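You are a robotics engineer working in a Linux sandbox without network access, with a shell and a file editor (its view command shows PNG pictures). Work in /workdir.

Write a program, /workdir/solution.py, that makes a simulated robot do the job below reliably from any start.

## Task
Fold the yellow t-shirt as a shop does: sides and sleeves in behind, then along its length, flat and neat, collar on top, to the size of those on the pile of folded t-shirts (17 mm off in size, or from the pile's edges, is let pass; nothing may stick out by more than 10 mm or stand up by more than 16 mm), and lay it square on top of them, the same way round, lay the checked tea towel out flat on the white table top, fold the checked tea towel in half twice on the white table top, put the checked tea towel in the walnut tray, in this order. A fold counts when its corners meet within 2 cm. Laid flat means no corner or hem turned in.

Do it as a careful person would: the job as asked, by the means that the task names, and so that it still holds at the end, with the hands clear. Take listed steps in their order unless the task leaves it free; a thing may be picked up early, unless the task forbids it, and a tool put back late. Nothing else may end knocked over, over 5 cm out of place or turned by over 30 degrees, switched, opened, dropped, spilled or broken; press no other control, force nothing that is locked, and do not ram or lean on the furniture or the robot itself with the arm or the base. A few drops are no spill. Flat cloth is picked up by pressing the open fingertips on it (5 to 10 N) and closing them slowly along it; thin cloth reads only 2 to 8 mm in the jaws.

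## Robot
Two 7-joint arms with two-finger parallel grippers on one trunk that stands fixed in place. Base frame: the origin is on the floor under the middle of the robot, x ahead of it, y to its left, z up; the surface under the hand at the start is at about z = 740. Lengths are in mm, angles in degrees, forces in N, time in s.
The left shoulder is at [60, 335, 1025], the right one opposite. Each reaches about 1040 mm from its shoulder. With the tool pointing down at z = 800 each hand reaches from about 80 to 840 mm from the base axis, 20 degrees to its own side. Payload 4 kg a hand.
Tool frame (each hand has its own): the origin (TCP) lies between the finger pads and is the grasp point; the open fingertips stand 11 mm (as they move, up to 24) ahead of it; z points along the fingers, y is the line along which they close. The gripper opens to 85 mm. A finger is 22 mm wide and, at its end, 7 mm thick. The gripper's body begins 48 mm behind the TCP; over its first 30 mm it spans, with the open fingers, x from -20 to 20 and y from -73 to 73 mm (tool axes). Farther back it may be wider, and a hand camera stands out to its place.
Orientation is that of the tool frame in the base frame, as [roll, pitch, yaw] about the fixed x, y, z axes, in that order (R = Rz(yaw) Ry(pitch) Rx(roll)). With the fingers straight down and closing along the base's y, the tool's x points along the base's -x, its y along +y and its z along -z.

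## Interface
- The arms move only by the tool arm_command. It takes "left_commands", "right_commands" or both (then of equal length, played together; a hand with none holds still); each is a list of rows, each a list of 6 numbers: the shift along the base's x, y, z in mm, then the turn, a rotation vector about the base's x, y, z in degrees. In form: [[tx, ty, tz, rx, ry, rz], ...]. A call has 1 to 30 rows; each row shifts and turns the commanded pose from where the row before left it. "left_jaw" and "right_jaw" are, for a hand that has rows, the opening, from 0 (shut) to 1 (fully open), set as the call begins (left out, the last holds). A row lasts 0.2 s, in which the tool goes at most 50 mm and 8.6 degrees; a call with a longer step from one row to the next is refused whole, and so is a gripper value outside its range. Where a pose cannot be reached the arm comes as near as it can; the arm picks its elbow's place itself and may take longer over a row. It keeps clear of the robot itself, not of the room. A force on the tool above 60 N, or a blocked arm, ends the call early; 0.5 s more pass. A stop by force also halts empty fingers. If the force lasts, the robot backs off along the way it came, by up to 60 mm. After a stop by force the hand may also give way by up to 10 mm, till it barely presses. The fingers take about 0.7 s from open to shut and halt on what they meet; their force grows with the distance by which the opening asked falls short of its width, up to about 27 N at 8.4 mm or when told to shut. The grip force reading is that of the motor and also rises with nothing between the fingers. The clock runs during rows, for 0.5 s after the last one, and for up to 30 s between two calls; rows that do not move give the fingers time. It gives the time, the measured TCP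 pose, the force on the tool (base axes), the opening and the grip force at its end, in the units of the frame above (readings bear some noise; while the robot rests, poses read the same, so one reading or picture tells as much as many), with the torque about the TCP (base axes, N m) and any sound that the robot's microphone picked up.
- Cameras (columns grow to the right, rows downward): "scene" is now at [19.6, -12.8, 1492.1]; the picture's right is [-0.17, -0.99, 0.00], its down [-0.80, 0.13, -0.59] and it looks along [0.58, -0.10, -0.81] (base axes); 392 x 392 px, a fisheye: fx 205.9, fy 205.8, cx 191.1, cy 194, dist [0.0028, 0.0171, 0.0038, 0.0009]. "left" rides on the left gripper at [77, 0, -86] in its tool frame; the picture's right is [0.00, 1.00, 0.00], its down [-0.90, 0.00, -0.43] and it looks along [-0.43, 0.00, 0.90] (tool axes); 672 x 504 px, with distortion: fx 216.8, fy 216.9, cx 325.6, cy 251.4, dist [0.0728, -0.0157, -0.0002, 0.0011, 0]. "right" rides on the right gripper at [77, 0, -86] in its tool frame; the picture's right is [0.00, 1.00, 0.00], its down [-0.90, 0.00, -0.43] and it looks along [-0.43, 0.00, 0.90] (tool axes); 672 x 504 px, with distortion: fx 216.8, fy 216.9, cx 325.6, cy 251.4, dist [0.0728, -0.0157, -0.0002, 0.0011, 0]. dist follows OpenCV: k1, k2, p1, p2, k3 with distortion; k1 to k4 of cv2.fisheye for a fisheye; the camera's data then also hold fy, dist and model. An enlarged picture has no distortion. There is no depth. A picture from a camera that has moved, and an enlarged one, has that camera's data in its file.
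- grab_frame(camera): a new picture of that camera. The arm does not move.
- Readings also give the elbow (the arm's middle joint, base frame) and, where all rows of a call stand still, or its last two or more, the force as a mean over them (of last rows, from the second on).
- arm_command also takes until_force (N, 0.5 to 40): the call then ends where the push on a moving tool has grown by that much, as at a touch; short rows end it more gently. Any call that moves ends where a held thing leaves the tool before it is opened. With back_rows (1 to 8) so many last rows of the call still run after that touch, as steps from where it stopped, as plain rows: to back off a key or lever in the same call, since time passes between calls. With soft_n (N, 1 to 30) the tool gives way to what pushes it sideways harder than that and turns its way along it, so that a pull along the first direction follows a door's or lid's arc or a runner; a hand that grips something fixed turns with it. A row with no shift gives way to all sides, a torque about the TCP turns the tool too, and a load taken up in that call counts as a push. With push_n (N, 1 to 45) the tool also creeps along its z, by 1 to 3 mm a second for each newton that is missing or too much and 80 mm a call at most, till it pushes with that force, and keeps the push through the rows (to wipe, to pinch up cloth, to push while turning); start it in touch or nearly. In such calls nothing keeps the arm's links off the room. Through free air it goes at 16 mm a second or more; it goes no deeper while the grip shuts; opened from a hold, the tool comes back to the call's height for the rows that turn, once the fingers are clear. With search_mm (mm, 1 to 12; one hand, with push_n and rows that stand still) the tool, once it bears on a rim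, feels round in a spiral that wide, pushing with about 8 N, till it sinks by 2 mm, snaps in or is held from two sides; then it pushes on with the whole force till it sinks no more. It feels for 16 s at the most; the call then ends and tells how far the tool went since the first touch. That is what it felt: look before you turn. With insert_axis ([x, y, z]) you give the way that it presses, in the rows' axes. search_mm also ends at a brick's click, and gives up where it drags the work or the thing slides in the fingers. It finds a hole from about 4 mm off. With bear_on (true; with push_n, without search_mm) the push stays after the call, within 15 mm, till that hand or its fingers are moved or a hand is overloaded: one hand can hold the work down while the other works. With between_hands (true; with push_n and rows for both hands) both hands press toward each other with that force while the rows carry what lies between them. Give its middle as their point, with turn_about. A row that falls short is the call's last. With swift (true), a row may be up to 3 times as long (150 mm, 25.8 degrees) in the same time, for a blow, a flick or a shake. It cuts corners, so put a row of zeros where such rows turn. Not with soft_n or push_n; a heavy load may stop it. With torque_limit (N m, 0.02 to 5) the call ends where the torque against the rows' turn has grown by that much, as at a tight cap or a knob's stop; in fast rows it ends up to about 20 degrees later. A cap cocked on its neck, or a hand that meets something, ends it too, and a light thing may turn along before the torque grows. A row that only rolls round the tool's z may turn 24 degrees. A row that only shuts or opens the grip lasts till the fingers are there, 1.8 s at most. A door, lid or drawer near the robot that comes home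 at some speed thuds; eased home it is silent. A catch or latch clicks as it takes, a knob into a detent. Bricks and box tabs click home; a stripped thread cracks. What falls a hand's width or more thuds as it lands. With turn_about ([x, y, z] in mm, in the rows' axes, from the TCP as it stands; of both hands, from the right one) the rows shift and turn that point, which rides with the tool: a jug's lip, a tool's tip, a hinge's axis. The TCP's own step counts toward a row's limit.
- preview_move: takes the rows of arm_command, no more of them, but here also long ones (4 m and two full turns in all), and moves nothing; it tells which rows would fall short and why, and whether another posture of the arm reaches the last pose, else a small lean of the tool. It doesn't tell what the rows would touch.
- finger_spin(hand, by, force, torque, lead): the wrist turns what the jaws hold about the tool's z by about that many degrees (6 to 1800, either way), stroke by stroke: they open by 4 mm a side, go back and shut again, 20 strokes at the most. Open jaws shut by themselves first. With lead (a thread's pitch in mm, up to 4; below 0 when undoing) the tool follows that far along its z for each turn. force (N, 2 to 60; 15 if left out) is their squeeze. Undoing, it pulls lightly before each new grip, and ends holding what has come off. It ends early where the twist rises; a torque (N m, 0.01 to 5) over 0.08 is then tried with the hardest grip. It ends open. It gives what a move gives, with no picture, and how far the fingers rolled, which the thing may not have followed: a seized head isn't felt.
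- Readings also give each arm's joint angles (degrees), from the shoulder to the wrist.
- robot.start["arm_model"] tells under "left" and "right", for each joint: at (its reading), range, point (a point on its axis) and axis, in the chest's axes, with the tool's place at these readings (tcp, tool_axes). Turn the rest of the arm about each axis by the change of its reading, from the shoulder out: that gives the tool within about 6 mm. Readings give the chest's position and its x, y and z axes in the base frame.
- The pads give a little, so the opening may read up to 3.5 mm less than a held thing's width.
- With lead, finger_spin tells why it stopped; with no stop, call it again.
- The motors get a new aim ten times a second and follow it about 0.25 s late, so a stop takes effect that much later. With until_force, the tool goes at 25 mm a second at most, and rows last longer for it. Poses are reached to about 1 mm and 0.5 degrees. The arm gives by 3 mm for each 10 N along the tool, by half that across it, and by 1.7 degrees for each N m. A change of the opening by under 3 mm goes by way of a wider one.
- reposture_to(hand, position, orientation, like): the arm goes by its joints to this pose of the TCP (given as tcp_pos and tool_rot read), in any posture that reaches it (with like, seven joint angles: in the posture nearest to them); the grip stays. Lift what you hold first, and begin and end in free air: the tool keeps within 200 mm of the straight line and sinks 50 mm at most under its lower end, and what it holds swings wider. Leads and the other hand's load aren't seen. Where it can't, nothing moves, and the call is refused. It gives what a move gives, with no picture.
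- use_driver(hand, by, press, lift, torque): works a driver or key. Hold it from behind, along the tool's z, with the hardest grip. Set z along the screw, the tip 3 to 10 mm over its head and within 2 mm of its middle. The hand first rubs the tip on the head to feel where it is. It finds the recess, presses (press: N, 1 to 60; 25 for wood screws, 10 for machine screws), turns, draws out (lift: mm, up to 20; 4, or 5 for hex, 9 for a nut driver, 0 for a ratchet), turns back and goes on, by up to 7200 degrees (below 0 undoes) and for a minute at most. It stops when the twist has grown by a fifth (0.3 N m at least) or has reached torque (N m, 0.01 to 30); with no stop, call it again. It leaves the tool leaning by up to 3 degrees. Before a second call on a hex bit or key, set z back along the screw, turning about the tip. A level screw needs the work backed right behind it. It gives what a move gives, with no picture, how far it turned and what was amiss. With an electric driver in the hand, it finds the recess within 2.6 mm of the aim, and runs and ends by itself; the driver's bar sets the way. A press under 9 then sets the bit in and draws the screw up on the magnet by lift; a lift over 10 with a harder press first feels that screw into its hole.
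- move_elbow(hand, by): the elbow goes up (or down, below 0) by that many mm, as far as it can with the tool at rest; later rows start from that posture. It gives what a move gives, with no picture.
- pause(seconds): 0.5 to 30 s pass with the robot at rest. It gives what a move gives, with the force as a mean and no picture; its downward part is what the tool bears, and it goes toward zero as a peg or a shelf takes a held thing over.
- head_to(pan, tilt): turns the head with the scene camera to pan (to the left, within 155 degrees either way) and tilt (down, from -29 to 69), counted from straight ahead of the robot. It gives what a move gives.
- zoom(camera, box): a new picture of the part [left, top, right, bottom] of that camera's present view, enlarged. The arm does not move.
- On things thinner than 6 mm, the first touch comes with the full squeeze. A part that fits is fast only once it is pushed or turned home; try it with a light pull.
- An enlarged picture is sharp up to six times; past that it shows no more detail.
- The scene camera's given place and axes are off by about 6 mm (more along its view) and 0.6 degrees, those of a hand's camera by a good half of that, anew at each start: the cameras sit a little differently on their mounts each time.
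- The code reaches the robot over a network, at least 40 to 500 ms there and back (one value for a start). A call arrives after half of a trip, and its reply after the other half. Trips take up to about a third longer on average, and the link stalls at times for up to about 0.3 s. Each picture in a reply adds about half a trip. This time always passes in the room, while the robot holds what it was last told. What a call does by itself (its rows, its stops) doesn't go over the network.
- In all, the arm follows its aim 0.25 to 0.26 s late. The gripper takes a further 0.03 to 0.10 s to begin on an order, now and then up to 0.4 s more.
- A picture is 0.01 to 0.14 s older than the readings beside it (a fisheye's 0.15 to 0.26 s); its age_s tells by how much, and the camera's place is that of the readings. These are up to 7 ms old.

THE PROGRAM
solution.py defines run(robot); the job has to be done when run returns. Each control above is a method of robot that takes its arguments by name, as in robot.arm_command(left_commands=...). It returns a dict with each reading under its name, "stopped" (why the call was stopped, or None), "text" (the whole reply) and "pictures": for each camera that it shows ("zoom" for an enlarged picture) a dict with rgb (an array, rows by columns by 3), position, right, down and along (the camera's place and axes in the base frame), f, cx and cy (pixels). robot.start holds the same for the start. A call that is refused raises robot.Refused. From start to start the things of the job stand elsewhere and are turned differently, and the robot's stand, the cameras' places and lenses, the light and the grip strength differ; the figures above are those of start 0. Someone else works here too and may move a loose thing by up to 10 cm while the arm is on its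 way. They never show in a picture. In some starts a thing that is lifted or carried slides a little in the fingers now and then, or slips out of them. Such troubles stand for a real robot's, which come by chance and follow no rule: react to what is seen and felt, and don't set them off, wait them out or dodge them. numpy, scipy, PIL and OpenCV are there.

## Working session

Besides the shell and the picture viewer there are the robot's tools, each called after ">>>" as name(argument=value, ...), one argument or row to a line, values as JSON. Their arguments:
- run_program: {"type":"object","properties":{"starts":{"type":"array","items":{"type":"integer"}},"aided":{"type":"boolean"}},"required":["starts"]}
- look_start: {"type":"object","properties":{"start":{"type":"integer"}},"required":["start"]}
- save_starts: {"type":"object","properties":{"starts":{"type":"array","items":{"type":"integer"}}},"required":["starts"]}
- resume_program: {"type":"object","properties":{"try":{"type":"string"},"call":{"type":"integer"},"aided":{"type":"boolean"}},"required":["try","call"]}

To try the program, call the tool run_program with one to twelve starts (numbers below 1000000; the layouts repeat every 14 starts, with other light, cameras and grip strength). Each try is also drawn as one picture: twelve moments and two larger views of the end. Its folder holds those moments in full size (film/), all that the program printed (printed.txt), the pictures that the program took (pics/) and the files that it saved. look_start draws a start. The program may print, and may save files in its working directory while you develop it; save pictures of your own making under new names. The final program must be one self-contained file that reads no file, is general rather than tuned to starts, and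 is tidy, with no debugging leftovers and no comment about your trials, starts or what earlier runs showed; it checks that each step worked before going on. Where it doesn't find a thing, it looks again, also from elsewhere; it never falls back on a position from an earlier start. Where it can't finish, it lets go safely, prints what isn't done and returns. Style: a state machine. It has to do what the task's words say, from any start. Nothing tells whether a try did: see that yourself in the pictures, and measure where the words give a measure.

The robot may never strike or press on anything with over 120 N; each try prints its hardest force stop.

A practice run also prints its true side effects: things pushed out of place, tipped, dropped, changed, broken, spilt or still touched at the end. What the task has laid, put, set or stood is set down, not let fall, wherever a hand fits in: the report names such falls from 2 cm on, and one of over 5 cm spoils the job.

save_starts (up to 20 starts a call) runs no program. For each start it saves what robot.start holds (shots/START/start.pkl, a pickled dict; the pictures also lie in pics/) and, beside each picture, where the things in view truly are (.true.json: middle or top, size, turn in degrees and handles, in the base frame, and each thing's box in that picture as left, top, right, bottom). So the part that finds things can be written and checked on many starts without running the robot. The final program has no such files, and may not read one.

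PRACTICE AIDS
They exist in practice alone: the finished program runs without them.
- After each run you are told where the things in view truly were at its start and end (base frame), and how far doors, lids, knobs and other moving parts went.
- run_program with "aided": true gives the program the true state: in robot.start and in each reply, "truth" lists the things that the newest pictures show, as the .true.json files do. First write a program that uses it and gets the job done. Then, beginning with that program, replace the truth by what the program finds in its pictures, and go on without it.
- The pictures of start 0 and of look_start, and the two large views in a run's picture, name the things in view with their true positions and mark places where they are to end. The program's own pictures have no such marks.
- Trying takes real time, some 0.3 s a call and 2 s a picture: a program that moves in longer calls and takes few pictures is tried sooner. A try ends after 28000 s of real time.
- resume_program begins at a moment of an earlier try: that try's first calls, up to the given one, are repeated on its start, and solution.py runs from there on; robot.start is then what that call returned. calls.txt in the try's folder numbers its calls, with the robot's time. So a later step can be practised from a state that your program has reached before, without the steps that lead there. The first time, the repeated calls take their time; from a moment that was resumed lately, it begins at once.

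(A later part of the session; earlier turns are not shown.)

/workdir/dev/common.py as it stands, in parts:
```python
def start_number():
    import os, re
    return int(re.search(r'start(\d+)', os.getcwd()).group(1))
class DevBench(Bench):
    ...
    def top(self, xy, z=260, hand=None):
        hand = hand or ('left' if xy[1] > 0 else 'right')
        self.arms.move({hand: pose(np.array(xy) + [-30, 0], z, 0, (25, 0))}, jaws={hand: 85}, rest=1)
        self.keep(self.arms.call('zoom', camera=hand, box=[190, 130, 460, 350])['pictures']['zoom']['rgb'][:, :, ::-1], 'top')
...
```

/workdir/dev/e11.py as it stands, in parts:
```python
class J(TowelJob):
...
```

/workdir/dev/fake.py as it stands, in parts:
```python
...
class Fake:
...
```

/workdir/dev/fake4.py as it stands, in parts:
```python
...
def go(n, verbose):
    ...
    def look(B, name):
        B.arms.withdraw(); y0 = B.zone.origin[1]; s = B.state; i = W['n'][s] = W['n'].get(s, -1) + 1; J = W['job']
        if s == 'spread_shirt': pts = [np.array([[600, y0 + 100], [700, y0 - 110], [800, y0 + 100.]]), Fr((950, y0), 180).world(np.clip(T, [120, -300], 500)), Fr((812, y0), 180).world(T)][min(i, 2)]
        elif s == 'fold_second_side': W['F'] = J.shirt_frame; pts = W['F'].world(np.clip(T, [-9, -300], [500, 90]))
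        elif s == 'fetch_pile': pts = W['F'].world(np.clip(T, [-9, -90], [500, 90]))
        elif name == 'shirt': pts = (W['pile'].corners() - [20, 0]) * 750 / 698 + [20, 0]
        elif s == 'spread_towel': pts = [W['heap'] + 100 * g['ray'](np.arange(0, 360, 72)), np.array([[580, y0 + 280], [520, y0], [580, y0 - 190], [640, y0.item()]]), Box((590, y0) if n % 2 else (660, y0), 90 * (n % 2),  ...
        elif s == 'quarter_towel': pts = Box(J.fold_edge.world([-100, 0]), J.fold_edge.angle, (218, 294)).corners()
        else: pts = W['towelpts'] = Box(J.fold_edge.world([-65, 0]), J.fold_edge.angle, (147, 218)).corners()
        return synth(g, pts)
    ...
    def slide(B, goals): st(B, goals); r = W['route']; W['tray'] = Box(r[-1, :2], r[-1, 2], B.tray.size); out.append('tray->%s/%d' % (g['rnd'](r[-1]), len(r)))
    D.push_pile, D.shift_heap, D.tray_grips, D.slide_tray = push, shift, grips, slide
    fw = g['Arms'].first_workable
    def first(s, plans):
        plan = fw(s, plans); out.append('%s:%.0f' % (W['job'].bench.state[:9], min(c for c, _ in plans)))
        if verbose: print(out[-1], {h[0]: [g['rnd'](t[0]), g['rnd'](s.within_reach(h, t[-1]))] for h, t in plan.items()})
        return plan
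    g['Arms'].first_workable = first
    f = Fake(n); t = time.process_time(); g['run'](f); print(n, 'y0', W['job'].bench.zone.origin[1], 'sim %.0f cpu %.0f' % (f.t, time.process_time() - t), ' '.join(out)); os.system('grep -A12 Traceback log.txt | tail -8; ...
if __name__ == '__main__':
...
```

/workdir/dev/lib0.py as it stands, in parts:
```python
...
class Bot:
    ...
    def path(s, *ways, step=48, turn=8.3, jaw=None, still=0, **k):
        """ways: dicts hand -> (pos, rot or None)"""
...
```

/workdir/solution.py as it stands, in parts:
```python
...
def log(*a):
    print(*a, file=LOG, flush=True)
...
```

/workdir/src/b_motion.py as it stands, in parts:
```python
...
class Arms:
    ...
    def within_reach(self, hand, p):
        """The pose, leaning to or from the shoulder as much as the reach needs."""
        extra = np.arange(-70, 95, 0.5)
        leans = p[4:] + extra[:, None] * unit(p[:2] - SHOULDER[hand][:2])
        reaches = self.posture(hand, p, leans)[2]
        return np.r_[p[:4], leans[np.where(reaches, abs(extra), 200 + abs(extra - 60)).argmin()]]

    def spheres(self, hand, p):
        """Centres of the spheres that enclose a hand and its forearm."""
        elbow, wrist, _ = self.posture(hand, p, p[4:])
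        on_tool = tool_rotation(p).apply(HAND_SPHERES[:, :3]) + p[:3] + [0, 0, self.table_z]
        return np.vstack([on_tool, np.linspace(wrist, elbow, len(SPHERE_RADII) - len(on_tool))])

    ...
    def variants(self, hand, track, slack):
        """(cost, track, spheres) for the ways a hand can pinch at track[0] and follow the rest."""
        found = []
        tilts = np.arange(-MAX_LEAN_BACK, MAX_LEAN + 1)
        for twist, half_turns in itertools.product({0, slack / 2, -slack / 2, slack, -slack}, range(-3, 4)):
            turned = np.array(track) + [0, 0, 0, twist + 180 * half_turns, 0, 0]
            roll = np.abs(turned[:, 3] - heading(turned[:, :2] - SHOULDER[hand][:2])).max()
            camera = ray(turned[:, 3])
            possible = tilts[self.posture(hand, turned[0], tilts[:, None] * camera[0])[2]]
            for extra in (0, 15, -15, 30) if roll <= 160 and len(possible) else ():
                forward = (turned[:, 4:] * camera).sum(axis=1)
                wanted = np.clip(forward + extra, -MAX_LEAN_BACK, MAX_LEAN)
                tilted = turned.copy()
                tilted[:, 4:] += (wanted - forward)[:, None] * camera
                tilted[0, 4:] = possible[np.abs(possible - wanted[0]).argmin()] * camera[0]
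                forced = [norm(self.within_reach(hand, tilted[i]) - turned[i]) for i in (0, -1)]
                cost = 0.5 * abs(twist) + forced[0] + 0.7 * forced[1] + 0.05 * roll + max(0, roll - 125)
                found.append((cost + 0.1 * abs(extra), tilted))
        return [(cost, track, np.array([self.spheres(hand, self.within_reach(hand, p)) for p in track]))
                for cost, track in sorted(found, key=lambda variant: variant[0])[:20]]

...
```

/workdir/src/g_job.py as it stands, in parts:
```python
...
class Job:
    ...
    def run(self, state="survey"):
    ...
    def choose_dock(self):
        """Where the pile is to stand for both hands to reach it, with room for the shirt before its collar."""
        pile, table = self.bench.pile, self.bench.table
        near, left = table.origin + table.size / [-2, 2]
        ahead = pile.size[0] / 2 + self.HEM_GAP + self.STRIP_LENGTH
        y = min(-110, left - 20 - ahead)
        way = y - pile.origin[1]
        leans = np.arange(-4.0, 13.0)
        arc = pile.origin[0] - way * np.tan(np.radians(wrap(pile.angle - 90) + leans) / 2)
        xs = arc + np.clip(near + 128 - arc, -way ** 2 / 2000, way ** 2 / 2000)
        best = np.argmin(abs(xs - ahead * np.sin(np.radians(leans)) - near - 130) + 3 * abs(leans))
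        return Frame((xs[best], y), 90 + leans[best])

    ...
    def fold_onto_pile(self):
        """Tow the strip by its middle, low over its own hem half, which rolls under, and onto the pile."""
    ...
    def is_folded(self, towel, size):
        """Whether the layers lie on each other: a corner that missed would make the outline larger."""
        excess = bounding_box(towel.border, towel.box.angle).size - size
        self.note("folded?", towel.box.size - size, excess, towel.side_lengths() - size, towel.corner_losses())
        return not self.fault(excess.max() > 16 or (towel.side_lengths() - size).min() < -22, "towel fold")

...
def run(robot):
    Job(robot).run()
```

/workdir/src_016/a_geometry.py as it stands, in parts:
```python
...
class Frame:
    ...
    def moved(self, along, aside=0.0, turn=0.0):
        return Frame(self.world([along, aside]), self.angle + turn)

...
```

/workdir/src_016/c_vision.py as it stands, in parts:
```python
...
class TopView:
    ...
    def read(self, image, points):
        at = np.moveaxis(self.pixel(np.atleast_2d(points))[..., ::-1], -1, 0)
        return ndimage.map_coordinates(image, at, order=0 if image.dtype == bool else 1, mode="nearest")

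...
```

```bash
cd /workdir && cat > /tmp/tow.py <<'EOF'
import sys, os, numpy as np, itertools
sys.path.insert(0,'/workdir/dev'); from fake import Fake
os.makedirs('/tmp/fake_start0',exist_ok=True); os.chdir('/tmp/fake_start0')
g={'__name__':'s'}; exec(''.join(open(f'/workdir/src/{f}').read() for f in sorted(os.listdir('/workdir/src')) if f.endswith('.py')),g)
F=g['Frame']; J=g['Job'](Fake(0)); B=J.bench; B.pile_height=42
class Done(Exception): pass
def fw(s,plans):
    if not plans: raise Done('--')
    c,p=min(plans,key=lambda p:p[0]); sp=[np.array([s.spheres(h,s.within_reach(h,q)) for q in p[h]]) for h in p]
    gap=(g['norm'](sp[0][:,:,None]-sp[1][:,None])-g['SPHERE_RADII'][:,None]-g['SPHERE_RADII']).min()
    raise Done('%s%.0f/%d/%.0f'%('L' if p['left'][0][0]<p['right'][0][0] else 'R',c,len(plans),gap))
g['Arms'].first_workable=fw
for w in (170,185):
  J.shirt=type('S',(),{'crossing':lambda s,*a:(-w/2,w/2)})()
  for y in (-110,-210):
    o=[]
    for x,a in itertools.product((470,500,540),(86,92,100)):
        B.pile=g['Box']((x,y),a,(223,182)); s=B.pile.moved(346); J.shirt_frame=g['Box'](s.origin,a-3,(439,190))
        try: J.fold_onto_pile()
        except Done as e: o.append(str(e))
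    print(w,y,*o)
EOF
python3 /tmp/tow.py
```

```text
170 -110 R87/3/15 R66/22/14 R59/75/24 -- R65/43/14 R63/115/21 R80/22/18 R74/74/17 R67/143/18
170 -210 L49/130/35 L45/149/39 L44/185/31 L60/148/30 L54/185/38 L47/170/48 L75/197/19 L68/185/27 L62/203/36
185 -110 R81/15/21 R62/59/15 R50/104/16 R92/9/15 R56/90/14 R52/142/15 R76/43/24 R62/101/14 R59/181/16
185 -210 L40/200/16 L36/234/23 L38/234/24 L55/190/42 L49/235/14 L48/254/59 L70/224/31 L65/252/38 L61/262/39
```

```bash
cd /workdir && sed -i 's/y = min(-110, left - 20 - ahead)/y = min(-170, left - 20 - ahead)/' src/g_job.py && sed -i 's/for extra in (0, 15, -15, 30) if/for extra in (0, 12, -12, 25, -25) if/; s/key=lambda variant: variant\[0\])\[:20\]/key=lambda variant: variant[0])[:30]/' src/b_motion.py && sed -i 's/(-110,-210)/(-170,)/' /tmp/tow.py && python3 /tmp/tow.py && cat > dev/e12.py <<'EOF'
class J(TowelJob):
    REAL_LIMIT = 4300; LENIENT = ('packet', 'towel in the tray')
    def check_shirt(self):
        r = super().check_shirt(); self.bench.top(self.bench.pile.origin, 230); return r
    def check_towel(self):
        r = super().check_towel(); self.bench.top(self.bench.tray.origin, 170); return r
def exp(robot):
    s = start_number(); j = J(robot); k = s % 14
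    j.TOW_HEIGHT = (70, 85, 100)[k % 3]; j.PILE_RELEASE = (10, 16)[k % 2]
    log('VARIANT', j.TOW_HEIGHT, j.PILE_RELEASE)
    j.run()
EOF
python3 - <<'EOF'
p='/workdir/src/g_job.py'; s=open(p).read()
s=s.replace("excess.max() > 16 or","excess.max() > 22 or")
open(p,'w').write(s)
p='/workdir/dev/fake4.py'; s=open(p).read()
s=s.replace("        elif s == 'spread_towel': pts","        elif s == 'spread_towel': raise g['Stop']('ok')\n        elif s == 'x': pts").replace("os.system('grep -A12 Traceback log.txt | tail -8; grep FAULT log.txt')","os.system('grep FAULT log.txt')").replace("bench.state[:9]","bench.state[5:8]")
open(p,'w').write(s)
EOF
./build.sh dev/common.py dev/e12.py; for n in 0 1 2 3 4 5 6 7 8 9 10 11 12 13; do echo $n $((n+14)); done | xargs -P 7 -L 1 python3 dev/fake4.py | grep -E "^(1[4-9]|2[0-9]) |Err|FAULT|:.*reach" | sed 's/, /,/g' | sort -n | cut -c1-260; sed -i 's/j.run()/j.survey(); j.packet_offset=(1,0,0); j.run("spread_towel")/' solution.py; python3 dev/fake5.py 67 | cut -c1-700;  ./build.sh dev/common.py dev/e12.py
```

```text
170 -170 L63/155/19 L57/199/16 L45/294/47 L68/178/14 L63/266/14 L54/318/16 R81/251/18 R77/247/15 L67/322/20
185 -170 L52/269/17 L46/325/14 L42/396/19 L62/352/20 L57/396/20 L51/463/24 L75/397/17 R64/447/14 R60/410/15
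2040 solution.py
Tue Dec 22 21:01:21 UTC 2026
14 y0 30.0 sim 222 cpu 3 tray->[884,-385,96]/7 d_s:0 heap->[488,370] d_s:37 d_s:2 fir:19 heap->[924,370] fir:57 sec:13 _pi:5 pile->[486,-170,90] ont:58 ont:4 n_p:6 pile->[603,-457,118]
15 y0 30.0 sim 218 cpu 3 tray->[784,-345,177]/7 d_s:0 heap->[488,370] d_s:37 d_s:2 fir:19 heap->[924,370] fir:58 sec:12 _pi:5 pile->[477,-170,90] ont:55 ont:4 n_p:4 pile->[478,-412,94]
16 y0 120.0 sim 210 cpu 3 tray->[844,-295,95]/7 d_s:42 d_s:3 fir:22 heap->[924,470] fir:58 sec:20 _pi:4 pile->[553,-171,97] ont:70 ont:4 n_p:2 pile->[585,-280,104]
17 y0 30.0 sim 204 cpu 3 d_s:0 heap->[488,370] d_s:37 d_s:2 fir:19 heap->[924,370] fir:58 sec:12 _pi:5 pile->[477,-170,90] ont:55 ont:4 n_p:5 pile->[492,-458,94]
18 y0 -20.0 sim 222 cpu 3 tray->[804,-395,-2]/7 d_s:1 heap->[488,285] d_s:37 d_s:2 fir:20 heap->[924,285] fir:58 sec:11 _pi:5 pile->[477,-187,90] ont:52 ont:4 n_p:6 pile->[535,-590,105]
19 y0 30.0 sim 219 cpu 3 tray->[844,-385,96]/7 d_s:0 heap->[488,370] d_s:37 d_s:2 fir:19 heap->[924,370] fir:56 sec:20 _pi:4 pile->[547,-171,97] ont:69 ont:4 n_p:4 pile->[581,-371,88]
20 y0 30.0 sim 222 cpu 3 tray->[824,-355,8]/7 d_s:0 heap->[488,370] d_s:37 d_s:2 fir:19 heap->[924,370] fir:57 sec:13 _pi:5 pile->[492,-170,91] ont:58 ont:4 n_p:5 pile->[523,-525,77]
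21 y0 115.0 sim 202 cpu 3 d_s:1 heap->[488,455] d_s:42 d_s:3 fir:21 heap->[924,455] fir:60 sec:15 _pi:5 pile->[502,-171,92] ont:61 ont:4 n_p:2 pile->[511,-268,88]
22 y0 30.0 sim 221 cpu 3 tray->[764,-375,92]/7 d_s:0 heap->[488,370] d_s:37 d_s:2 fir:19 heap->[924,370] fir:58 sec:12 _pi:5 pile->[477,-170,90] ont:55 ont:4 n_p:5 pile->[495,-508,92]
23 y0 55.0 sim 220 cpu 3 tray->[844,-365,107]/7 d_s:0 heap->[488,395] d_s:43 d_s:2 fir:20 heap->[924,395] fir:56 sec:17 _pi:4 pile->[530,-171,95] ont:66 ont:4 n_p:4 pile->[579,-348,103]
24 y0 -20.0 sim 223 cpu 3 tray->[824,-395,8]/7 d_s:1 heap->[488,285] d_s:37 d_s:2 fir:20 heap->[924,285] fir:58 sec:11 _pi:5 pile->[477,-187,90] ont:52 ont:4 n_p:6 pile->[557,-553,112]
25 y0 170.0 sim 202 cpu 3 d_s:1 heap->[488,510] d_s:46 d_s:6 fir:23 heap->[924,510] fir:64 sec:11 _pi:5 pile->[471,-170,89] ont:55 ont:4 n_p:3 pile->[475,-215,92]
26 y0 30.0 sim 204 cpu 3 d_s:0 heap->[488,370] d_s:37 d_s:2 fir:19 heap->[924,370] fir:58 sec:12 _pi:5 pile->[477,-170,90] ont:55 ont:4 n_p:5 pile->[488,-487,93]
27 y0 85.0 sim 209 cpu 3 tray->[864,-295,175]/7 d_s:42 d_s:2 fir:22 heap->[924,470] fir:57 sec:20 _pi:4 pile->[548,-171,97] ont:69 ont:4 n_p:2 pile->[573,-301,93]
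 survey  spread_towel  lift_towel NOTE lift True [[907, 239], [484, 262]]  NOTE lift True [[907, 239], [484, 262]]   spread_towel  lift_towel NOTE lift True [[831, -16], [826, 269]]   spread_towel  lift_towel NOTE lift True [[478, -16], [900, 8]]  NOTE lift True [[478, -16], [900, 8]]   spread_towel  smooth_towel NOTE stroke 0 NOTE stroke 2  spread_towel  square_towel  spread_towel  square_towel  spread_towel  halve_towel  edge_towel NOTE folded? [2, -5] [7, -2] [[0, -6], [-3, -5]] [-2, 3, 0, 4] NOTE beyond [2, 5]  quarter_towel  edge_towel NOTE folded? [-2, -5] [5, 0] [[-1, -10], [-7, -17]] [0, 6, 3, 5] NOTE beyond [-166, -163]  edge_towel Not done: fold the t-shirt and lay it on the pile; 
67 sim 261 1 -1 129 38 -1 101 57 48 51 51 131 28
2040 solution.py
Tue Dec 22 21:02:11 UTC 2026
```

>>> run_program(
  starts=[140,141,142,143,144,145,146,147,149,150,151,153],
  aided=true,
)

```text
start 140: the program ran to its end; ended at 767 s after 449 calls; force stops 0; side effects: none; picture: runs/019_start140/film.png
truly, at the start (base frame, mm): yellow t-shirt middle [770.0, 341.0, 773.0], its own corners (two of the hem, then the upper outer ends) [[714.0, 265.0, 742.0], [701.0, 442.0, 745.0], [769.0, 410.0, 741.0], [772.0, 320.0, 741.0]], the middle of its top edge [790.0, 406.0, 742.0], 18% lying open; checked tea towel middle [520.0, 357.0, 759.0], its own corners [[471.0, 359.0, 741.0], [431.0, 288.0, 762.0], [631.0, 351.0, 744.0], [615.0, 474.0, 741.0]], 22% lying open; white table top top [699.0, -40.0, 740.0], turned 90.0 degrees; linen tray top [647.0, -79.0, 746.0], turned 111.0 degrees; nylon collar middle [424.0, 635.0, 745.0], turned -90.0 degrees; long brass spacer middle [569.0, 658.0, 773.0], turned -90.0 degrees; domed nut middle [359.0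, 645.0, 751.0], turned -90.0 degrees; walnut tray middle [647.0, -79.0, 755.0], turned 111.0 degrees; long brass spacer middle [569.0, 708.0, 773.0], turned -90.0 degrees; iron bridge middle [489.0, 710.0, 748.0], turned -90.0 degrees; grind wheel middle [424.0, 710.0, 746.0], turned -90.0 degrees; pin block middle [569.0, 710.0, 752.0], turned -90.0 degrees; burr spindle middle [569.0, 760.0, 820.0], turned -90.0 degrees; thumb nut middle [359.0, 710.0, 746.0], turned -90.0 degrees
truly, at the end (base frame, mm): yellow t-shirt middle [622.0, -460.0, 792.0], its own corners (two of the hem, then the upper outer ends) [[536.0, -401.0, 791.0], [633.0, -375.0, 787.0], [568.0, -422.0, 794.0], [627.0, -415.0, 787.0]], the middle of its top edge [559.0, -363.0, 783.0], 32% lying open; checked tea towel middle [594.0, 38.0, 741.0], its own corners [[382.0, -119.0, 741.0], [371.0, 170.0, 754.0], [804.0, 195.0, 741.0], [816.0, -99.0, 741.0]], 99% lying open; white table top top [699.0, -40.0, 740.0], turned 90.0 degrees; linen tray top [861.0, -380.0, 746.0], turned 111.0 degrees; domed nut middle [359.0, 645.0, 751.0], turned -90.0 degrees; nylon collar middle [424.0, 635.0, 745.0], turned -90.0 degrees; thumb nut middle [359.0, 710.0, 746.0], turned -90.0 degrees; grind wheel middle [424.0, 710.0, 746.0], turned -90.0 degrees; long brass spacer middle [569.0, 658.0, 773.0], turned -90.0 degrees; folded blue t-shirt middle [612.0, -450.0, 771.0], turned 28.0 degrees; iron bridge middle [489.0, 710.0, 748.0], turned -90.0 degrees; long brass spacer middle [569.0, 708.0, 773.0], turned -90.0 degrees; folded green t-shirt middle [617.0, -441.0, 750.0], turned 24.0 degrees; thumb nut middle [359.0, 770.0, 746.0], turned -90.0 degrees; burr spindle middle [569.0, 760.0, 820.0],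 turned -90.0 degrees; coil spring middle [424.0, 780.0, 748.0], turned -90.0 degrees
halve_towel: no way to reach that
halve_towel: no way to reach that
halve_towel: no way to reach that
halve_towel: no way to reach that
halve_towel: no way to reach that
halve_towel: no way to reach that
halve_towel: no way to reach that
Giving up in halve_towel.
Not done: fold the tea towel in half twice; put the tea towel in the tray; put the tray back in its place

start 141: the program ran to its end; ended at 806 s after 462 calls; force stops 0; side effects: none; picture: runs/019_start141/film.png
truly, at the start (base frame, mm): yellow t-shirt middle [789.0, 308.0, 773.0], its own corners (two of the hem, then the upper outer ends) [[760.0, 218.0, 742.0], [692.0, 381.0, 745.0], [766.0, 373.0, 741.0], [798.0, 288.0, 741.0]], the middle of its top edge [788.0, 375.0, 742.0], 18% lying open; checked tea towel middle [507.0, 318.0, 759.0], its own corners [[465.0, 317.0, 741.0], [415.0, 255.0, 761.0], [617.0, 293.0, 741.0], [547.0, 455.0, 741.0]], 21% lying open; white table top top [699.0, -40.0, 740.0], turned 90.0 degrees; linen tray top [789.0, -297.0, 746.0], turned -3.0 degrees
truly, at the end (base frame, mm): yellow t-shirt middle [490.0, -427.0, 792.0], its own corners (two of the hem, then the upper outer ends) [[431.0, -354.0, 790.0], [534.0, -345.0, 786.0], [456.0, -371.0, 791.0], [513.0, -379.0, 788.0]], the middle of its top edge [481.0, -305.0, 783.0], 31% lying open; checked tea towel middle [572.0, 56.0, 741.0], its own corners [[715.0, -164.0, 741.0], [423.0, -159.0, 741.0], [425.0, 270.0, 748.0], [720.0, 272.0, 741.0]], 98% lying open; white table top top [699.0, -40.0, 740.0], turned 90.0 degrees; linen tray top [783.0, -366.0, 746.0], turned -3.0 degrees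; folded blue t-shirt middle [482.0, -411.0, 771.0], turned 6.0 degrees; domed nut middle [359.0, 645.0, 751.0], turned -90.0 degrees; nylon collar middle [424.0, 635.0, 745.0], turned -90.0 degrees; folded green t-shirt middle [486.0, -402.0, 750.0], turned 4.0 degrees; thumb nut middle [359.0, 710.0, 746.0], turned -90.0 degrees; grind wheel middle [424.0, 710.0, 746.0], turned -90.0 degrees; long brass spacer middle [569.0, 658.0, 773.0], turned -90.0 degrees; iron bridge middle [489.0, 710.0, 748.0], turned -90.0 degrees; long brass spacer middle [569.0, 708.0, 773.0], turned -90.0 degrees; thumb nut middle [359.0, 770.0, 746.0], turned -90.0 degrees; burr spindle middle [569.0, 760.0, 820.0], turned -90.0 degrees; coil spring middle [424.0, 780.0, 748.0], turned -90.0 degrees
halve_towel: no way to reach that
halve_towel: no way to reach that
halve_towel: no way to reach that
halve_towel: no way to reach that
halve_towel: no way to reach that
halve_towel: no way to reach that
halve_towel: no way to reach that
halve_towel: no way to reach that
Giving up in halve_towel.
Not done: fold the tea towel in half twice; put the tea towel in the tray; put the tray back in its place

start 142: the program ran to its end; ended at 716 s after 441 calls; force stops 0; side effects: none; picture: runs/019_start142/film.png
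truly, at the start (base frame, mm): yellow t-shirt middle [799.0, 521.0, 773.0], its own corners (two of the hem, then the upper outer ends) [[773.0, 431.0, 742.0], [699.0, 591.0, 745.0], [774.0, 585.0, 741.0], [808.0, 502.0, 741.0]], the middle of its top edge [796.0, 589.0, 742.0], 18% lying open; checked tea towel middle [511.0, 478.0, 761.0], its own corners [[471.0, 524.0, 741.0], [406.0, 459.0, 750.0], [618.0, 474.0, 741.0], [613.0, 565.0, 741.0]], 20% lying open; white table top top [699.0, 110.0, 740.0], turned 90.0 degrees; linen tray top [693.0, 43.0, 746.0], turned -161.0 degrees; walnut tray middle [693.0, 43.0, 755.0], turned -161.0 degrees
truly, at the end (base frame, mm): yellow t-shirt middle [597.0, -297.0, 792.0], its own corners (two of the hem, then the upper outer ends) [[516.0, -224.0, 792.0], [619.0, -211.0, 787.0], [558.0, -248.0, 795.0], [614.0, -247.0, 787.0]], the middle of its top edge [562.0, -186.0, 783.0], 31% lying open; checked tea towel middle [645.0, 125.0, 742.0], its own corners [[431.0, 264.0, 742.0], [435.0, -27.0, 747.0], [864.0, -10.0, 741.0], [854.0, 277.0, 742.0]], 97% lying open; white table top top [699.0, 110.0, 740.0], turned 90.0 degrees; linen tray top [858.0, -296.0, 746.0], turned -86.0 degrees; nylon collar middle [424.0, 785.0, 745.0], turned -90.0 degrees; domed nut middle [359.0, 795.0, 751.0], turned -90.0 degrees; folded blue t-shirt middle [590.0, -283.0, 771.0], turned 16.0 degrees; folded green t-shirt middle [590.0, -275.0, 750.0], turned 14.0 degrees; long brass spacer middle [569.0, 808.0, 773.0], turned -90.0 degrees; thumb nut middle [359.0, 860.0, 746.0], turned -90.0 degrees; grind wheel middle [424.0, 860.0, 746.0], turned -90.0 degrees
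halve_towel: no way to reach that
halve_towel: no way to reach that
halve_towel: no way to reach that
halve_towel: no way to reach that
halve_towel: no way to reach that
halve_towel: no way to reach that
halve_towel: no way to reach that
halve_towel: no way to reach that
Giving up in halve_towel.
Not done: fold the tea towel in half twice; put the tea towel in the tray; put the tray back in its place

start 143: the program ran to its end; ended at 502 s after 324 calls; force stops 0; side effects: none; picture: runs/019_start143/film.png
truly, at the start (base frame, mm): yellow t-shirt middle [796.0, 297.0, 773.0], its own corners (two of the hem, then the upper outer ends) [[748.0, 215.0, 742.0], [717.0, 389.0, 745.0], [788.0, 365.0, 741.0], [800.0, 276.0, 741.0]], the middle of its top edge [810.0, 363.0, 742.0], 18% lying open; checked tea towel middle [495.0, 273.0, 762.0], its own corners [[462.0, 291.0, 741.0], [395.0, 240.0, 761.0], [588.0, 250.0, 741.0], [592.0, 361.0, 741.0]], 19% lying open; white table top top [699.0, -90.0, 740.0], turned 90.0 degrees; linen tray top [769.0, -449.0, 746.0], turned -178.0 degrees
truly, at the end (base frame, mm): yellow t-shirt middle [502.0, -468.0, 792.0], its own corners (two of the hem, then the upper outer ends) [[441.0, -389.0, 791.0], [568.0, -387.0, 787.0], [471.0, -418.0, 792.0], [512.0, -418.0, 787.0]], the middle of its top edge [485.0, -351.0, 783.0], 32% lying open; checked tea towel middle [579.0, 35.0, 742.0], its own corners [[430.0, 247.0, 741.0], [716.0, 255.0, 741.0], [730.0, -178.0, 741.0], [436.0, -183.0, 741.0]], 97% lying open; white table top top [699.0, -90.0, 740.0], turned 90.0 degrees; linen tray top [769.0, -449.0, 746.0], turned -178.0 degrees; domed nut middle [359.0, 595.0, 751.0], turned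 -90.0 degrees; folded blue t-shirt middle [499.0, -455.0, 771.0], turned 5.0 degrees; nylon collar middle [424.0, 585.0, 745.0], turned -90.0 degrees; folded green t-shirt middle [502.0, -446.0, 750.0], turned 4.0 degrees; thumb nut middle [359.0, 660.0, 746.0], turned -90.0 degrees; grind wheel middle [424.0, 660.0, 746.0], turned -90.0 degrees; long brass spacer middle [569.0, 608.0, 773.0], turned -90.0 degrees; iron bridge middle [489.0, 660.0, 748.0], turned -90.0 degrees; long brass spacer middle [569.0, 658.0, 773.0], turned -90.0 degrees; thumb nut middle [359.0, 720.0, 746.0], turned -90.0 degrees; burr spindle middle [569.0, 710.0, 820.0], turned -90.0 degrees; coil spring middle [424.0, 730.0, 748.0], turned -90.0 degrees
fold_onto_pile: no way to reach that
halve_towel: no way to reach that
halve_towel: no way to reach that
halve_towel: no way to reach that
halve_towel: no way to reach that
halve_towel: no way to reach that
halve_towel: no way to reach that
halve_towel: no way to reach that
halve_towel: no way to reach that
Giving up in halve_towel.
Not done: fold the tea towel in half twice; put the tea towel in the tray; put the tray back in its place

start 144: the program ran to its end; ended at 925 s after 488 calls; force stops 0; side effects: none; picture: runs/019_start144/film.png
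truly, at the start (base frame, mm): yellow t-shirt middle [786.0, 136.0, 773.0], its own corners (two of the hem, then the upper outer ends) [[733.0, 57.0, 742.0], [713.0, 233.0, 745.0], [782.0, 204.0, 741.0], [788.0, 114.0, 741.0]], the middle of its top edge [803.0, 201.0, 742.0], 18% lying open; checked tea towel middle [478.0, 133.0, 760.0], its own corners [[434.0, 178.0, 741.0], [358.0, 125.0, 756.0], [552.0, 71.0, 741.0], [599.0, 195.0, 741.0]], 21% lying open; white table top top [699.0, -190.0, 740.0], turned 90.0 degrees; linen tray top [726.0, -250.0, 746.0], turned -151.0 degrees; nylon collar middle [424.0, 485.0, 745.0], turned -90.0 degrees; long brass spacer middle [569.0, 508.0, 773.0], turned -90.0 degrees; domed nut middle [359.0, 495.0, 751.0], turned -90.0 degrees; long brass spacer middle [569.0, 558.0, 773.0], turned -90.0 degrees; iron bridge middle [489.0, 560.0, 748.0], turned -90.0 degrees; grind wheel middle [424.0, 560.0, 746.0], turned -90.0 degrees; pin block middle [569.0, 560.0, 752.0], turned -90.0 degrees; thumb nut middle [359.0, 560.0, 746.0], turned -90.0 degrees; burr spindle middle [569.0, 610.0, 820.0], turned -90.0 degrees; walnut tray middle [726.0, -250.0, 755.0], turned -151.0 degrees; coil spring middle [424.0, 630.0, 748.0], turned -90.0 degrees; thumb nut middle [359.0, 620.0, 746.0], turned -90.0 degrees
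truly, at the end (base frame, mm): yellow t-shirt middle [552.0, -596.0, 792.0], its own corners (two of the hem, then the upper outer ends) [[490.0, -522.0, 791.0], [567.0, -512.0, 788.0], [506.0, -545.0, 792.0], [572.0, -552.0, 788.0]], the middle of its top edge [515.0, -482.0, 784.0], 31% lying open; checked tea towel middle [563.0, 2.0, 742.0], its own corners [[411.0, -211.0, 741.0], [697.0, -218.0, 741.0], [716.0, 209.0, 744.0], [439.0, 207.0, 741.0]], 98% lying open; white table top top [699.0, -190.0, 740.0], turned 90.0 degrees; linen tray top [823.0, -396.0, 746.0], turned 179.0 degrees; domed nut middle [359.0, 495.0, 751.0], turned -90.0 degrees; thumb nut middle [359.0, 560.0, 746.0], turned -90.0 degrees; nylon collar middle [424.0, 485.0, 745.0], turned -90.0 degrees; grind wheel middle [424.0, 560.0, 746.0], turned -90.0 degrees; thumb nut middle [359.0, 620.0, 746.0], turned -90.0 degrees; coil spring middle [424.0, 630.0, 748.0], turned -90.0 degrees; iron bridge middle [489.0, 560.0, 748.0], turned -90.0 degrees; burr spindle middle [569.0, 610.0, 820.0], turned -90.0 degrees; folded blue t-shirt middle [545.0, -580.0, 771.0], turned 13.0 degrees; long brass spacer middle [569.0, 508.0, 773.0], turned -90.0 degrees; long brass spacer middle [569.0, 558.0, 773.0], turned -90.0 degrees; folded green t-shirt middle [544.0, -568.0, 750.0], turned 8.0 degrees
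halve_towel: no way to reach that
halve_towel: no way to reach that
halve_towel: no way to reach that
halve_towel: no way to reach that
halve_towel: no way to reach that
lift_towel: stopped in row 3 (right hand): the held thing left the tool; the commanded pose is now the measured one
halve_towel: no way to reach that
halve_towel: no way to reach that
Giving up in halve_towel.
Not done: fold the tea towel in half twice; put the tea towel in the tray; put the tray back in its place

start 145: the program ran to its end; ended at 1175 s after 579 calls; force stops 0; side effects: none; picture: runs/019_start145/film.png
truly, at the start (base frame, mm): yellow t-shirt middle [809.0, 328.0, 773.0], its own corners (two of the hem, then the upper outer ends) [[732.0, 272.0, 742.0], [773.0, 444.0, 745.0], [828.0, 394.0, 741.0], [804.0, 307.0, 741.0]], the middle of its top edge [848.0, 383.0, 742.0], 18% lying open; checked tea towel middle [486.0, 343.0, 762.0], its own corners [[451.0, 363.0, 741.0], [388.0, 308.0, 766.0], [594.0, 322.0, 741.0], [571.0, 429.0, 741.0]], 19% lying open; white table top top [699.0, -40.0, 740.0], turned 90.0 degrees; linen tray top [580.0, -39.0, 746.0], turned -69.0 degrees; walnut tray middle [580.0, -39.0, 755.0], turned -69.0 degrees; nylon collar middle [424.0, 635.0, 745.0], turned -90.0 degrees; long brass spacer middle [569.0, 658.0, 773.0], turned -90.0 degrees; domed nut middle [359.0, 645.0, 751.0], turned -90.0 degrees; long brass spacer middle [569.0, 708.0, 773.0], turned -90.0 degrees; iron bridge middle [489.0, 710.0, 748.0], turned -90.0 degrees; grind wheel middle [424.0, 710.0, 746.0], turned -90.0 degrees; folded blue t-shirt middle [581.0, -371.0, 771.0], turned -2.0 degrees; thumb nut middle [359.0, 710.0, 746.0],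 turned -90.0 degrees; pin block middle [569.0, 710.0, 752.0], turned -90.0 degrees; burr spindle middle [569.0, 760.0, 820.0], turned -90.0 degrees; folded green t-shirt middle [591.0, -361.0, 750.0], turned -5.0 degrees
truly, at the end (base frame, mm): yellow t-shirt middle [590.0, -393.0, 792.0], its own corners (two of the hem, then the upper outer ends) [[544.0, -307.0, 790.0], [651.0, -322.0, 786.0], [556.0, -338.0, 794.0], [615.0, -344.0, 788.0]], the middle of its top edge [587.0, -274.0, 783.0], 32% lying open; checked tea towel middle [573.0, 33.0, 743.0], its own corners [[356.0, 165.0, 745.0], [374.0, -109.0, 741.0], [783.0, -114.0, 741.0], [751.0, 137.0, 751.0]], 93% lying open; white table top top [699.0, -40.0, 740.0], turned 90.0 degrees; linen tray top [840.0, -386.0, 746.0], turned -84.0 degrees; folded blue t-shirt middle [585.0, -373.0, 771.0], turned 0.0 degrees; folded green t-shirt middle [592.0, -367.0, 750.0], turned -2.0 degrees
<run_path>.Stop: time spread_towel

start 146: the program ran to its end; ended at 701 s after 418 calls; force stops 0; side effects: none; picture: runs/019_start146/film.png
truly, at the start (base frame, mm): yellow t-shirt middle [794.0, 323.0, 773.0], its own corners (two of the hem, then the upper outer ends) [[741.0, 244.0, 742.0], [721.0, 420.0, 745.0], [790.0, 391.0, 741.0], [796.0, 301.0, 741.0]], the middle of its top edge [812.0, 387.0, 742.0], 18% lying open; checked tea towel middle [484.0, 241.0, 759.0], its own corners [[447.0, 248.0, 741.0], [401.0, 181.0, 762.0], [587.0, 233.0, 741.0], [574.0, 331.0, 741.0]], 20% lying open; white table top top [699.0, -90.0, 740.0], turned 90.0 degrees; linen tray top [738.0, -184.0, 746.0], turned 23.0 degrees; nylon collar middle [424.0, 585.0, 745.0], turned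 -90.0 degrees; long brass spacer middle [569.0, 608.0, 773.0], turned -90.0 degrees; domed nut middle [359.0, 595.0, 751.0], turned -90.0 degrees
truly, at the end (base frame, mm): yellow t-shirt middle [530.0, -541.0, 791.0], its own corners (two of the hem, then the upper outer ends) [[507.0, -438.0, 790.0], [601.0, -475.0, 789.0], [507.0, -477.0, 793.0], [564.0, -506.0, 787.0]], the middle of its top edge [543.0, -425.0, 783.0], 31% lying open; checked tea towel middle [597.0, 39.0, 742.0], its own corners [[813.0, 184.0, 741.0], [812.0, -105.0, 747.0], [385.0, -108.0, 741.0], [391.0, 187.0, 741.0]], 97% lying open; white table top top [699.0, -90.0, 740.0], turned 90.0 degrees; linen tray top [823.0, -352.0, 746.0], turned 8.0 degrees; domed nut middle [359.0, 595.0, 751.0], turned -90.0 degrees; folded blue t-shirt middle [523.0, -529.0, 771.0], turned -12.0 degrees; nylon collar middle [424.0, 585.0, 745.0], turned -90.0 degrees; folded green t-shirt middle [535.0, -525.0, 750.0], turned -13.0 degrees; thumb nut middle [359.0, 660.0, 746.0], turned -90.0 degrees; grind wheel middle [424.0, 660.0, 746.0], turned -90.0 degrees; long brass spacer middle [569.0, 608.0, 773.0], turned -90.0 degrees; iron bridge middle [489.0, 660.0, 748.0], turned -90.0 degrees; thumb nut middle [359.0, 720.0, 746.0], turned -90.0 degrees; long brass spacer middle [569.0, 658.0, 773.0], turned -90.0 degrees; burr spindle middle [569.0, 710.0, 820.0], turned -90.0 degrees; coil spring middle [424.0, 730.0, 748.0], turned -90.0 degrees
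lift_towel: the right hand is empty
halve_towel: no way to reach that
halve_towel: no way to reach that
halve_towel: no way to reach that
halve_towel: no way to reach that
halve_towel: no way to reach that
halve_towel: no way to reach that
halve_towel: no way to reach that
halve_towel: no way to reach that
Giving up in halve_towel.
Not done: fold the tea towel in half twice; put the tea towel in the tray; put the tray back in its place

start 147: the program ran to its end; ended at 611 s after 359 calls; force stops 0; side effects: none; picture: runs/019_start147/film.png
truly, at the start (base frame, mm): yellow t-shirt middle [778.0, 440.0, 773.0], its own corners (two of the hem, then the upper outer ends) [[727.0, 360.0, 742.0], [703.0, 535.0, 745.0], [773.0, 508.0, 741.0], [782.0, 419.0, 741.0]], the middle of its top edge [795.0, 505.0, 742.0], 19% lying open; checked tea towel middle [536.0, 351.0, 763.0], its own corners [[489.0, 358.0, 741.0], [454.0, 304.0, 774.0], [639.0, 329.0, 741.0], [611.0, 456.0, 743.0]], 20% lying open; white table top top [699.0, 10.0, 740.0], turned 90.0 degrees; linen tray top [788.0, -356.0, 746.0], turned 76.0 degrees; folded blue t-shirt middle [511.0, -268.0, 771.0], turned -2.0 degrees; folded green t-shirt middle [522.0, -258.0, 750.0], turned -5.0 degrees; nylon collar middle [424.0, 685.0, 745.0], turned -90.0 degrees; long brass spacer middle [569.0, 708.0, 773.0], turned -90.0 degrees; domed nut middle [359.0, 695.0, 751.0], turned -90.0 degrees; long brass spacer middle [569.0, 758.0, 773.0], turned -90.0 degrees
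truly, at the end (base frame, mm): yellow t-shirt middle [526.0, -287.0, 792.0], its own corners (two of the hem, then the upper outer ends) [[480.0, -190.0, 789.0], [573.0, -212.0, 789.0], [498.0, -233.0, 792.0], [565.0, -252.0, 789.0]], the middle of its top edge [515.0, -168.0, 783.0], 31% lying open; checked tea towel middle [637.0, 112.0, 742.0], its own corners [[784.0, 331.0, 741.0], [489.0, 322.0, 741.0], [492.0, -108.0, 744.0], [783.0, -102.0, 741.0]], 98% lying open; white table top top [699.0, 10.0, 740.0], turned 90.0 degrees; linen tray top [788.0, -356.0, 746.0], turned 76.0 degrees; domed nut middle [359.0, 695.0, 751.0], turned -90.0 degrees; nylon collar middle [424.0, 685.0, 745.0], turned -90.0 degrees; long brass spacer middle [569.0, 708.0, 773.0], turned -90.0 degrees; thumb nut middle [359.0, 760.0, 746.0], turned -90.0 degrees; grind wheel middle [424.0, 760.0, 746.0], turned -90.0 degrees; folded blue t-shirt middle [514.0, -271.0, 771.0], turned 1.0 degrees; iron bridge middle [489.0, 760.0, 748.0], turned -90.0 degrees; long brass spacer middle [569.0, 758.0, 773.0], turned -90.0 degrees; folded green t-shirt middle [522.0, -264.0, 750.0], turned -2.0 degrees; thumb nut middle [359.0, 820.0, 746.0], turned -90.0 degrees; burr spindle middle [569.0, 810.0, 820.0], turned -90.0 degrees; pin block middle [569.0, 760.0, 752.0], turned -90.0 degrees
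halve_towel: no way to reach that
halve_towel: no way to reach that
halve_towel: no way to reach that
halve_towel: no way to reach that
halve_towel: no way to reach that
halve_towel: no way to reach that
halve_towel: no way to reach that
halve_towel: no way to reach that
Giving up in halve_towel.
Not done: fold the tea towel in half twice; put the tea towel in the tray; put the tray back in its place

start 149: the program ran to its end; ended at 576 s after 360 calls; force stops 0; side effects: none; picture: runs/019_start149/film.png
truly, at the start (base frame, mm): yellow t-shirt middle [785.0, 367.0, 773.0], its own corners (two of the hem, then the upper outer ends) [[745.0, 281.0, 742.0], [699.0, 452.0, 745.0], [771.0, 434.0, 741.0], [791.0, 346.0, 741.0]], the middle of its top edge [793.0, 434.0, 742.0], 18% lying open; checked tea towel middle [487.0, 364.0, 759.0], its own corners [[434.0, 378.0, 741.0], [409.0, 295.0, 760.0], [585.0, 378.0, 741.0], [564.0, 489.0, 741.0]], 20% lying open; white table top top [699.0, -40.0, 740.0], turned 90.0 degrees; linen tray top [684.0, -15.0, 746.0], turned 107.0 degrees; nylon collar middle [424.0, 635.0, 745.0], turned -90.0 degrees; domed nut middle [359.0, 645.0, 751.0], turned -90.0 degrees
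truly, at the end (base frame, mm): yellow t-shirt middle [589.0, -361.0, 792.0], its own corners (two of the hem, then the upper outer ends) [[518.0, -294.0, 790.0], [618.0, -266.0, 789.0], [585.0, -296.0, 798.0], [613.0, -311.0, 787.0]], the middle of its top edge [545.0, -251.0, 783.0], 32% lying open; checked tea towel middle [585.0, 57.0, 741.0], its own corners [[435.0, 270.0, 741.0], [725.0, 277.0, 741.0], [733.0, -153.0, 744.0], [440.0, -163.0, 742.0]], 100% lying open; white table top top [699.0, -40.0, 740.0], turned 90.0 degrees; linen tray top [843.0, -365.0, 746.0], turned 107.0 degrees; domed nut middle [359.0, 645.0, 751.0], turned -90.0 degrees; nylon collar middle [424.0, 635.0, 745.0], turned -90.0 degrees; thumb nut middle [359.0, 710.0, 746.0], turned -90.0 degrees; grind wheel middle [424.0, 710.0, 746.0], turned -90.0 degrees; long brass spacer middle [569.0, 658.0, 773.0], turned -90.0 degrees; iron bridge middle [489.0, 710.0, 748.0], turned -90.0 degrees; folded blue t-shirt middle [580.0, -347.0, 771.0], turned 16.0 degrees; long brass spacer middle [569.0, 708.0, 773.0], turned -90.0 degrees; thumb nut middle [359.0, 770.0, 746.0], turned -90.0 degrees; burr spindle middle [569.0, 760.0, 820.0], turned -90.0 degrees; coil spring middle [424.0, 780.0, 748.0], turned -90.0 degrees; folded green t-shirt middle [582.0, -339.0, 750.0], turned 14.0 degrees
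halve_towel: no way to reach that
halve_towel: no way to reach that
halve_towel: no way to reach that
halve_towel: no way to reach that
halve_towel: no way to reach that
halve_towel: no way to reach that
halve_towel: no way to reach that
halve_towel: no way to reach that
Giving up in halve_towel.
Not done: fold the tea towel in half twice; put the tea towel in the tray; put the tray back in its place

start 150: the program ran to its end; ended at 305 s after 271 calls; force stops 0; side effects: child pile was pushed out of place; picture: runs/019_start150/film.png
truly, at the start (base frame, mm): yellow t-shirt middle [787.0, 183.0, 773.0], its own corners (two of the hem, then the upper outer ends) [[732.0, 106.0, 742.0], [716.0, 282.0, 745.0], [784.0, 252.0, 741.0], [789.0, 162.0, 741.0]], the middle of its top edge [806.0, 248.0, 742.0], 19% lying open; checked tea towel middle [515.0, 209.0, 759.0], its own corners [[477.0, 230.0, 741.0], [399.0, 187.0, 755.0], [622.0, 153.0, 741.0], [654.0, 277.0, 741.0]], 23% lying open; white table top top [699.0, -190.0, 740.0], turned 90.0 degrees; linen tray top [558.0, -193.0, 746.0], turned 8.0 degrees; walnut tray middle [558.0, -193.0, 755.0], turned 8.0 degrees
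truly, at the end (base frame, mm): yellow t-shirt middle [483.0, 175.0, 747.0], its own corners (two of the hem, then the upper outer ends) [[422.0, -52.0, 742.0], [491.0, -43.0, 741.0], [451.0, 300.0, 745.0], [519.0, 275.0, 741.0]], the middle of its top edge [475.0, 365.0, 742.0], 53% lying open; checked tea towel middle [868.0, 296.0, 754.0], its own corners [[777.0, 323.0, 741.0], [699.0, 242.0, 741.0], [1007.0, 213.0, 741.0], [1000.0, 359.0, 741.0]], 32% lying open; white table top top [699.0, -190.0, 740.0], turned 90.0 degrees; linen tray top [780.0, -436.0, 746.0], turned -67.0 degrees; domed nut middle [359.0, 495.0, 751.0], turned -90.0 degrees; thumb nut middle [359.0, 560.0, 746.0], turned -90.0 degrees; grind wheel middle [424.0, 560.0, 746.0], turned -90.0 degrees; nylon collar middle [424.0, 485.0, 745.0], turned -90.0 degrees; thumb nut middle [359.0, 620.0, 746.0], turned -90.0 degrees; coil spring middle [424.0, 630.0, 748.0], turned -90.0 degrees; iron bridge middle [489.0, 560.0, 748.0], turned -90.0 degrees; burr spindle middle [569.0, 610.0, 820.0], turned -90.0 degrees; long brass spacer middle [569.0, 508.0, 773.0], turned -90.0 degrees; long brass spacer middle [569.0, 558.0, 773.0], turned -90.0 degrees; pin block middle [569.0, 560.0, 752.0], turned -90.0 degrees; mill box middle [507.0, 760.0, 816.0], turned -90.0 degrees
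fold_onto_pile: no way to reach that
fold_onto_pile: no way to reach that
fold_onto_pile: no way to reach that
fold_onto_pile: no way to reach that
fold_onto_pile: no way to reach that
fold_onto_pile: no way to reach that
Giving up in fold_onto_pile.
Not done: fold the t-shirt and lay it on the pile; put the pile back in its place; lay the tea towel out flat; fold the tea towel in half twice; put the tea towel in the tray; put the tray back in its place

start 151: the program ran to its end; ended at 1248 s after 640 calls; force stops 0; side effects: none; picture: runs/019_start151/film.png
truly, at the start (base frame, mm): yellow t-shirt middle [773.0, 509.0, 773.0], its own corners (two of the hem, then the upper outer ends) [[725.0, 428.0, 742.0], [695.0, 602.0, 745.0], [765.0, 577.0, 741.0], [777.0, 488.0, 741.0]], the middle of its top edge [787.0, 575.0, 742.0], 18% lying open; checked tea towel middle [486.0, 433.0, 760.0], its own corners [[441.0, 463.0, 741.0], [382.0, 403.0, 765.0], [561.0, 391.0, 741.0], [590.0, 528.0, 741.0]], 23% lying open; white table top top [699.0, 110.0, 740.0], turned 90.0 degrees; linen tray top [739.0, -219.0, 746.0], turned 90.0 degrees; long brass spacer middle [569.0, 808.0, 773.0], turned -90.0 degrees; nylon collar middle [424.0, 785.0, 745.0], turned -90.0 degrees; domed nut middle [359.0, 795.0, 751.0], turned -90.0 degrees; long brass spacer middle [569.0, 858.0, 773.0], turned -90.0 degrees; iron bridge middle [489.0, 860.0, 748.0], turned -90.0 degrees; grind wheel middle [424.0, 860.0, 746.0], turned -90.0 degrees; burr spindle middle [569.0, 910.0, 820.0], turned -90.0 degrees; pin block middle [569.0, 860.0, 752.0], turned -90.0 degrees; folded blue t-shirt middle [475.0, -215.0, 771.0], turned 2.0 degrees; thumb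 nut middle [359.0, 860.0, 746.0], turned -90.0 degrees; folded green t-shirt middle [481.0, -204.0, 750.0], turned 0.0 degrees
truly, at the end (base frame, mm): yellow t-shirt middle [484.0, -235.0, 792.0], its own corners (two of the hem, then the upper outer ends) [[428.0, -157.0, 791.0], [530.0, -172.0, 787.0], [445.0, -182.0, 792.0], [515.0, -195.0, 789.0]], the middle of its top edge [462.0, -115.0, 783.0], 32% lying open; checked tea towel middle [643.0, 172.0, 742.0], its own corners [[790.0, -41.0, 741.0], [512.0, -19.0, 741.0], [507.0, 392.0, 741.0], [782.0, 381.0, 741.0]], 95% lying open; white table top top [699.0, 110.0, 740.0], turned 90.0 degrees; linen tray top [737.0, -225.0, 746.0], turned 90.0 degrees; walnut tray middle [737.0, -225.0, 755.0], turned 90.0 degrees; folded blue t-shirt middle [478.0, -216.0, 771.0], turned 4.0 degrees; folded green t-shirt middle [482.0, -207.0, 750.0], turned 3.0 degrees
fold_onto_pile: no way to reach that
fold_onto_pile: no way to reach that
fold_onto_pile: no way to reach that
fold_onto_pile: no way to reach that
lift_towel: the right hand is empty
lift_towel: the right hand is empty
<run_path>.Stop: time spread_towel

start 153: the program ran to its end; ended at 1217 s after 651 calls; force stops 0; side effects: none; picture: runs/019_start153/film.png
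truly, at the start (base frame, mm): yellow t-shirt middle [793.0, 504.0, 773.0], its own corners (two of the hem, then the upper outer ends) [[744.0, 423.0, 742.0], [715.0, 598.0, 745.0], [786.0, 573.0, 741.0], [797.0, 483.0, 741.0]], the middle of its top edge [808.0, 570.0, 742.0], 18% lying open; checked tea towel middle [517.0, 422.0, 762.0], its own corners [[471.0, 445.0, 741.0], [418.0, 394.0, 769.0], [626.0, 414.0, 741.0], [596.0, 528.0, 742.0]], 20% lying open; white table top top [699.0, 110.0, 740.0], turned 90.0 degrees; linen tray top [640.0, 115.0, 746.0], turned -35.0 degrees; nylon collar middle [424.0, 785.0, 745.0], turned -90.0 degrees; domed nut middle [359.0, 795.0, 751.0], turned -90.0 degrees; walnut tray middle [640.0, 115.0, 755.0], turned -35.0 degrees; long brass spacer middle [569.0, 808.0, 773.0], turned -90.0 degrees; grind wheel middle [424.0, 860.0, 746.0], turned -90.0 degrees; thumb nut middle [359.0, 860.0, 746.0], turned -90.0 degrees; iron bridge middle [489.0, 860.0, 748.0], turned -90.0 degrees; long brass spacer middle [569.0, 858.0, 773.0], turned -90.0 degrees; folded blue t-shirt middle [573.0, -301.0, 771.0], turned 3.0 degrees
truly, at the end (base frame, mm): yellow t-shirt middle [579.0, -317.0, 792.0], its own corners (two of the hem, then the upper outer ends) [[526.0, -229.0, 790.0], [614.0, -235.0, 789.0], [543.0, -279.0, 794.0], [611.0, -274.0, 791.0]], the middle of its top edge [568.0, -199.0, 783.0], 31% lying open; checked tea towel middle [660.0, 114.0, 755.0], its own corners [[638.0, 58.0, 779.0], [508.0, 139.0, 755.0], [675.0, 96.0, 744.0], [687.0, 151.0, 746.0]], 24% lying open; white table top top [699.0, 110.0, 740.0], turned 90.0 degrees; linen tray top [850.0, -285.0, 746.0], turned -1.0 degrees; nylon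 collar middle [424.0, 785.0, 745.0], turned -90.0 degrees; domed nut middle [359.0, 795.0, 751.0], turned -90.0 degrees; folded blue t-shirt middle [573.0, -302.0, 771.0], turned 4.0 degrees; folded green t-shirt middle [576.0, -294.0, 750.0], turned 4.0 degrees; long brass spacer middle [569.0, 808.0, 773.0], turned -90.0 degrees; thumb nut middle [359.0, 860.0, 746.0], turned -90.0 degrees; grind wheel middle [424.0, 860.0, 746.0], turned -90.0 degrees
lift_towel: stopped in row 9 (left hand): the held thing left the tool; the commanded pose is now the measured one
<run_path>.Stop: time spread_towel
```

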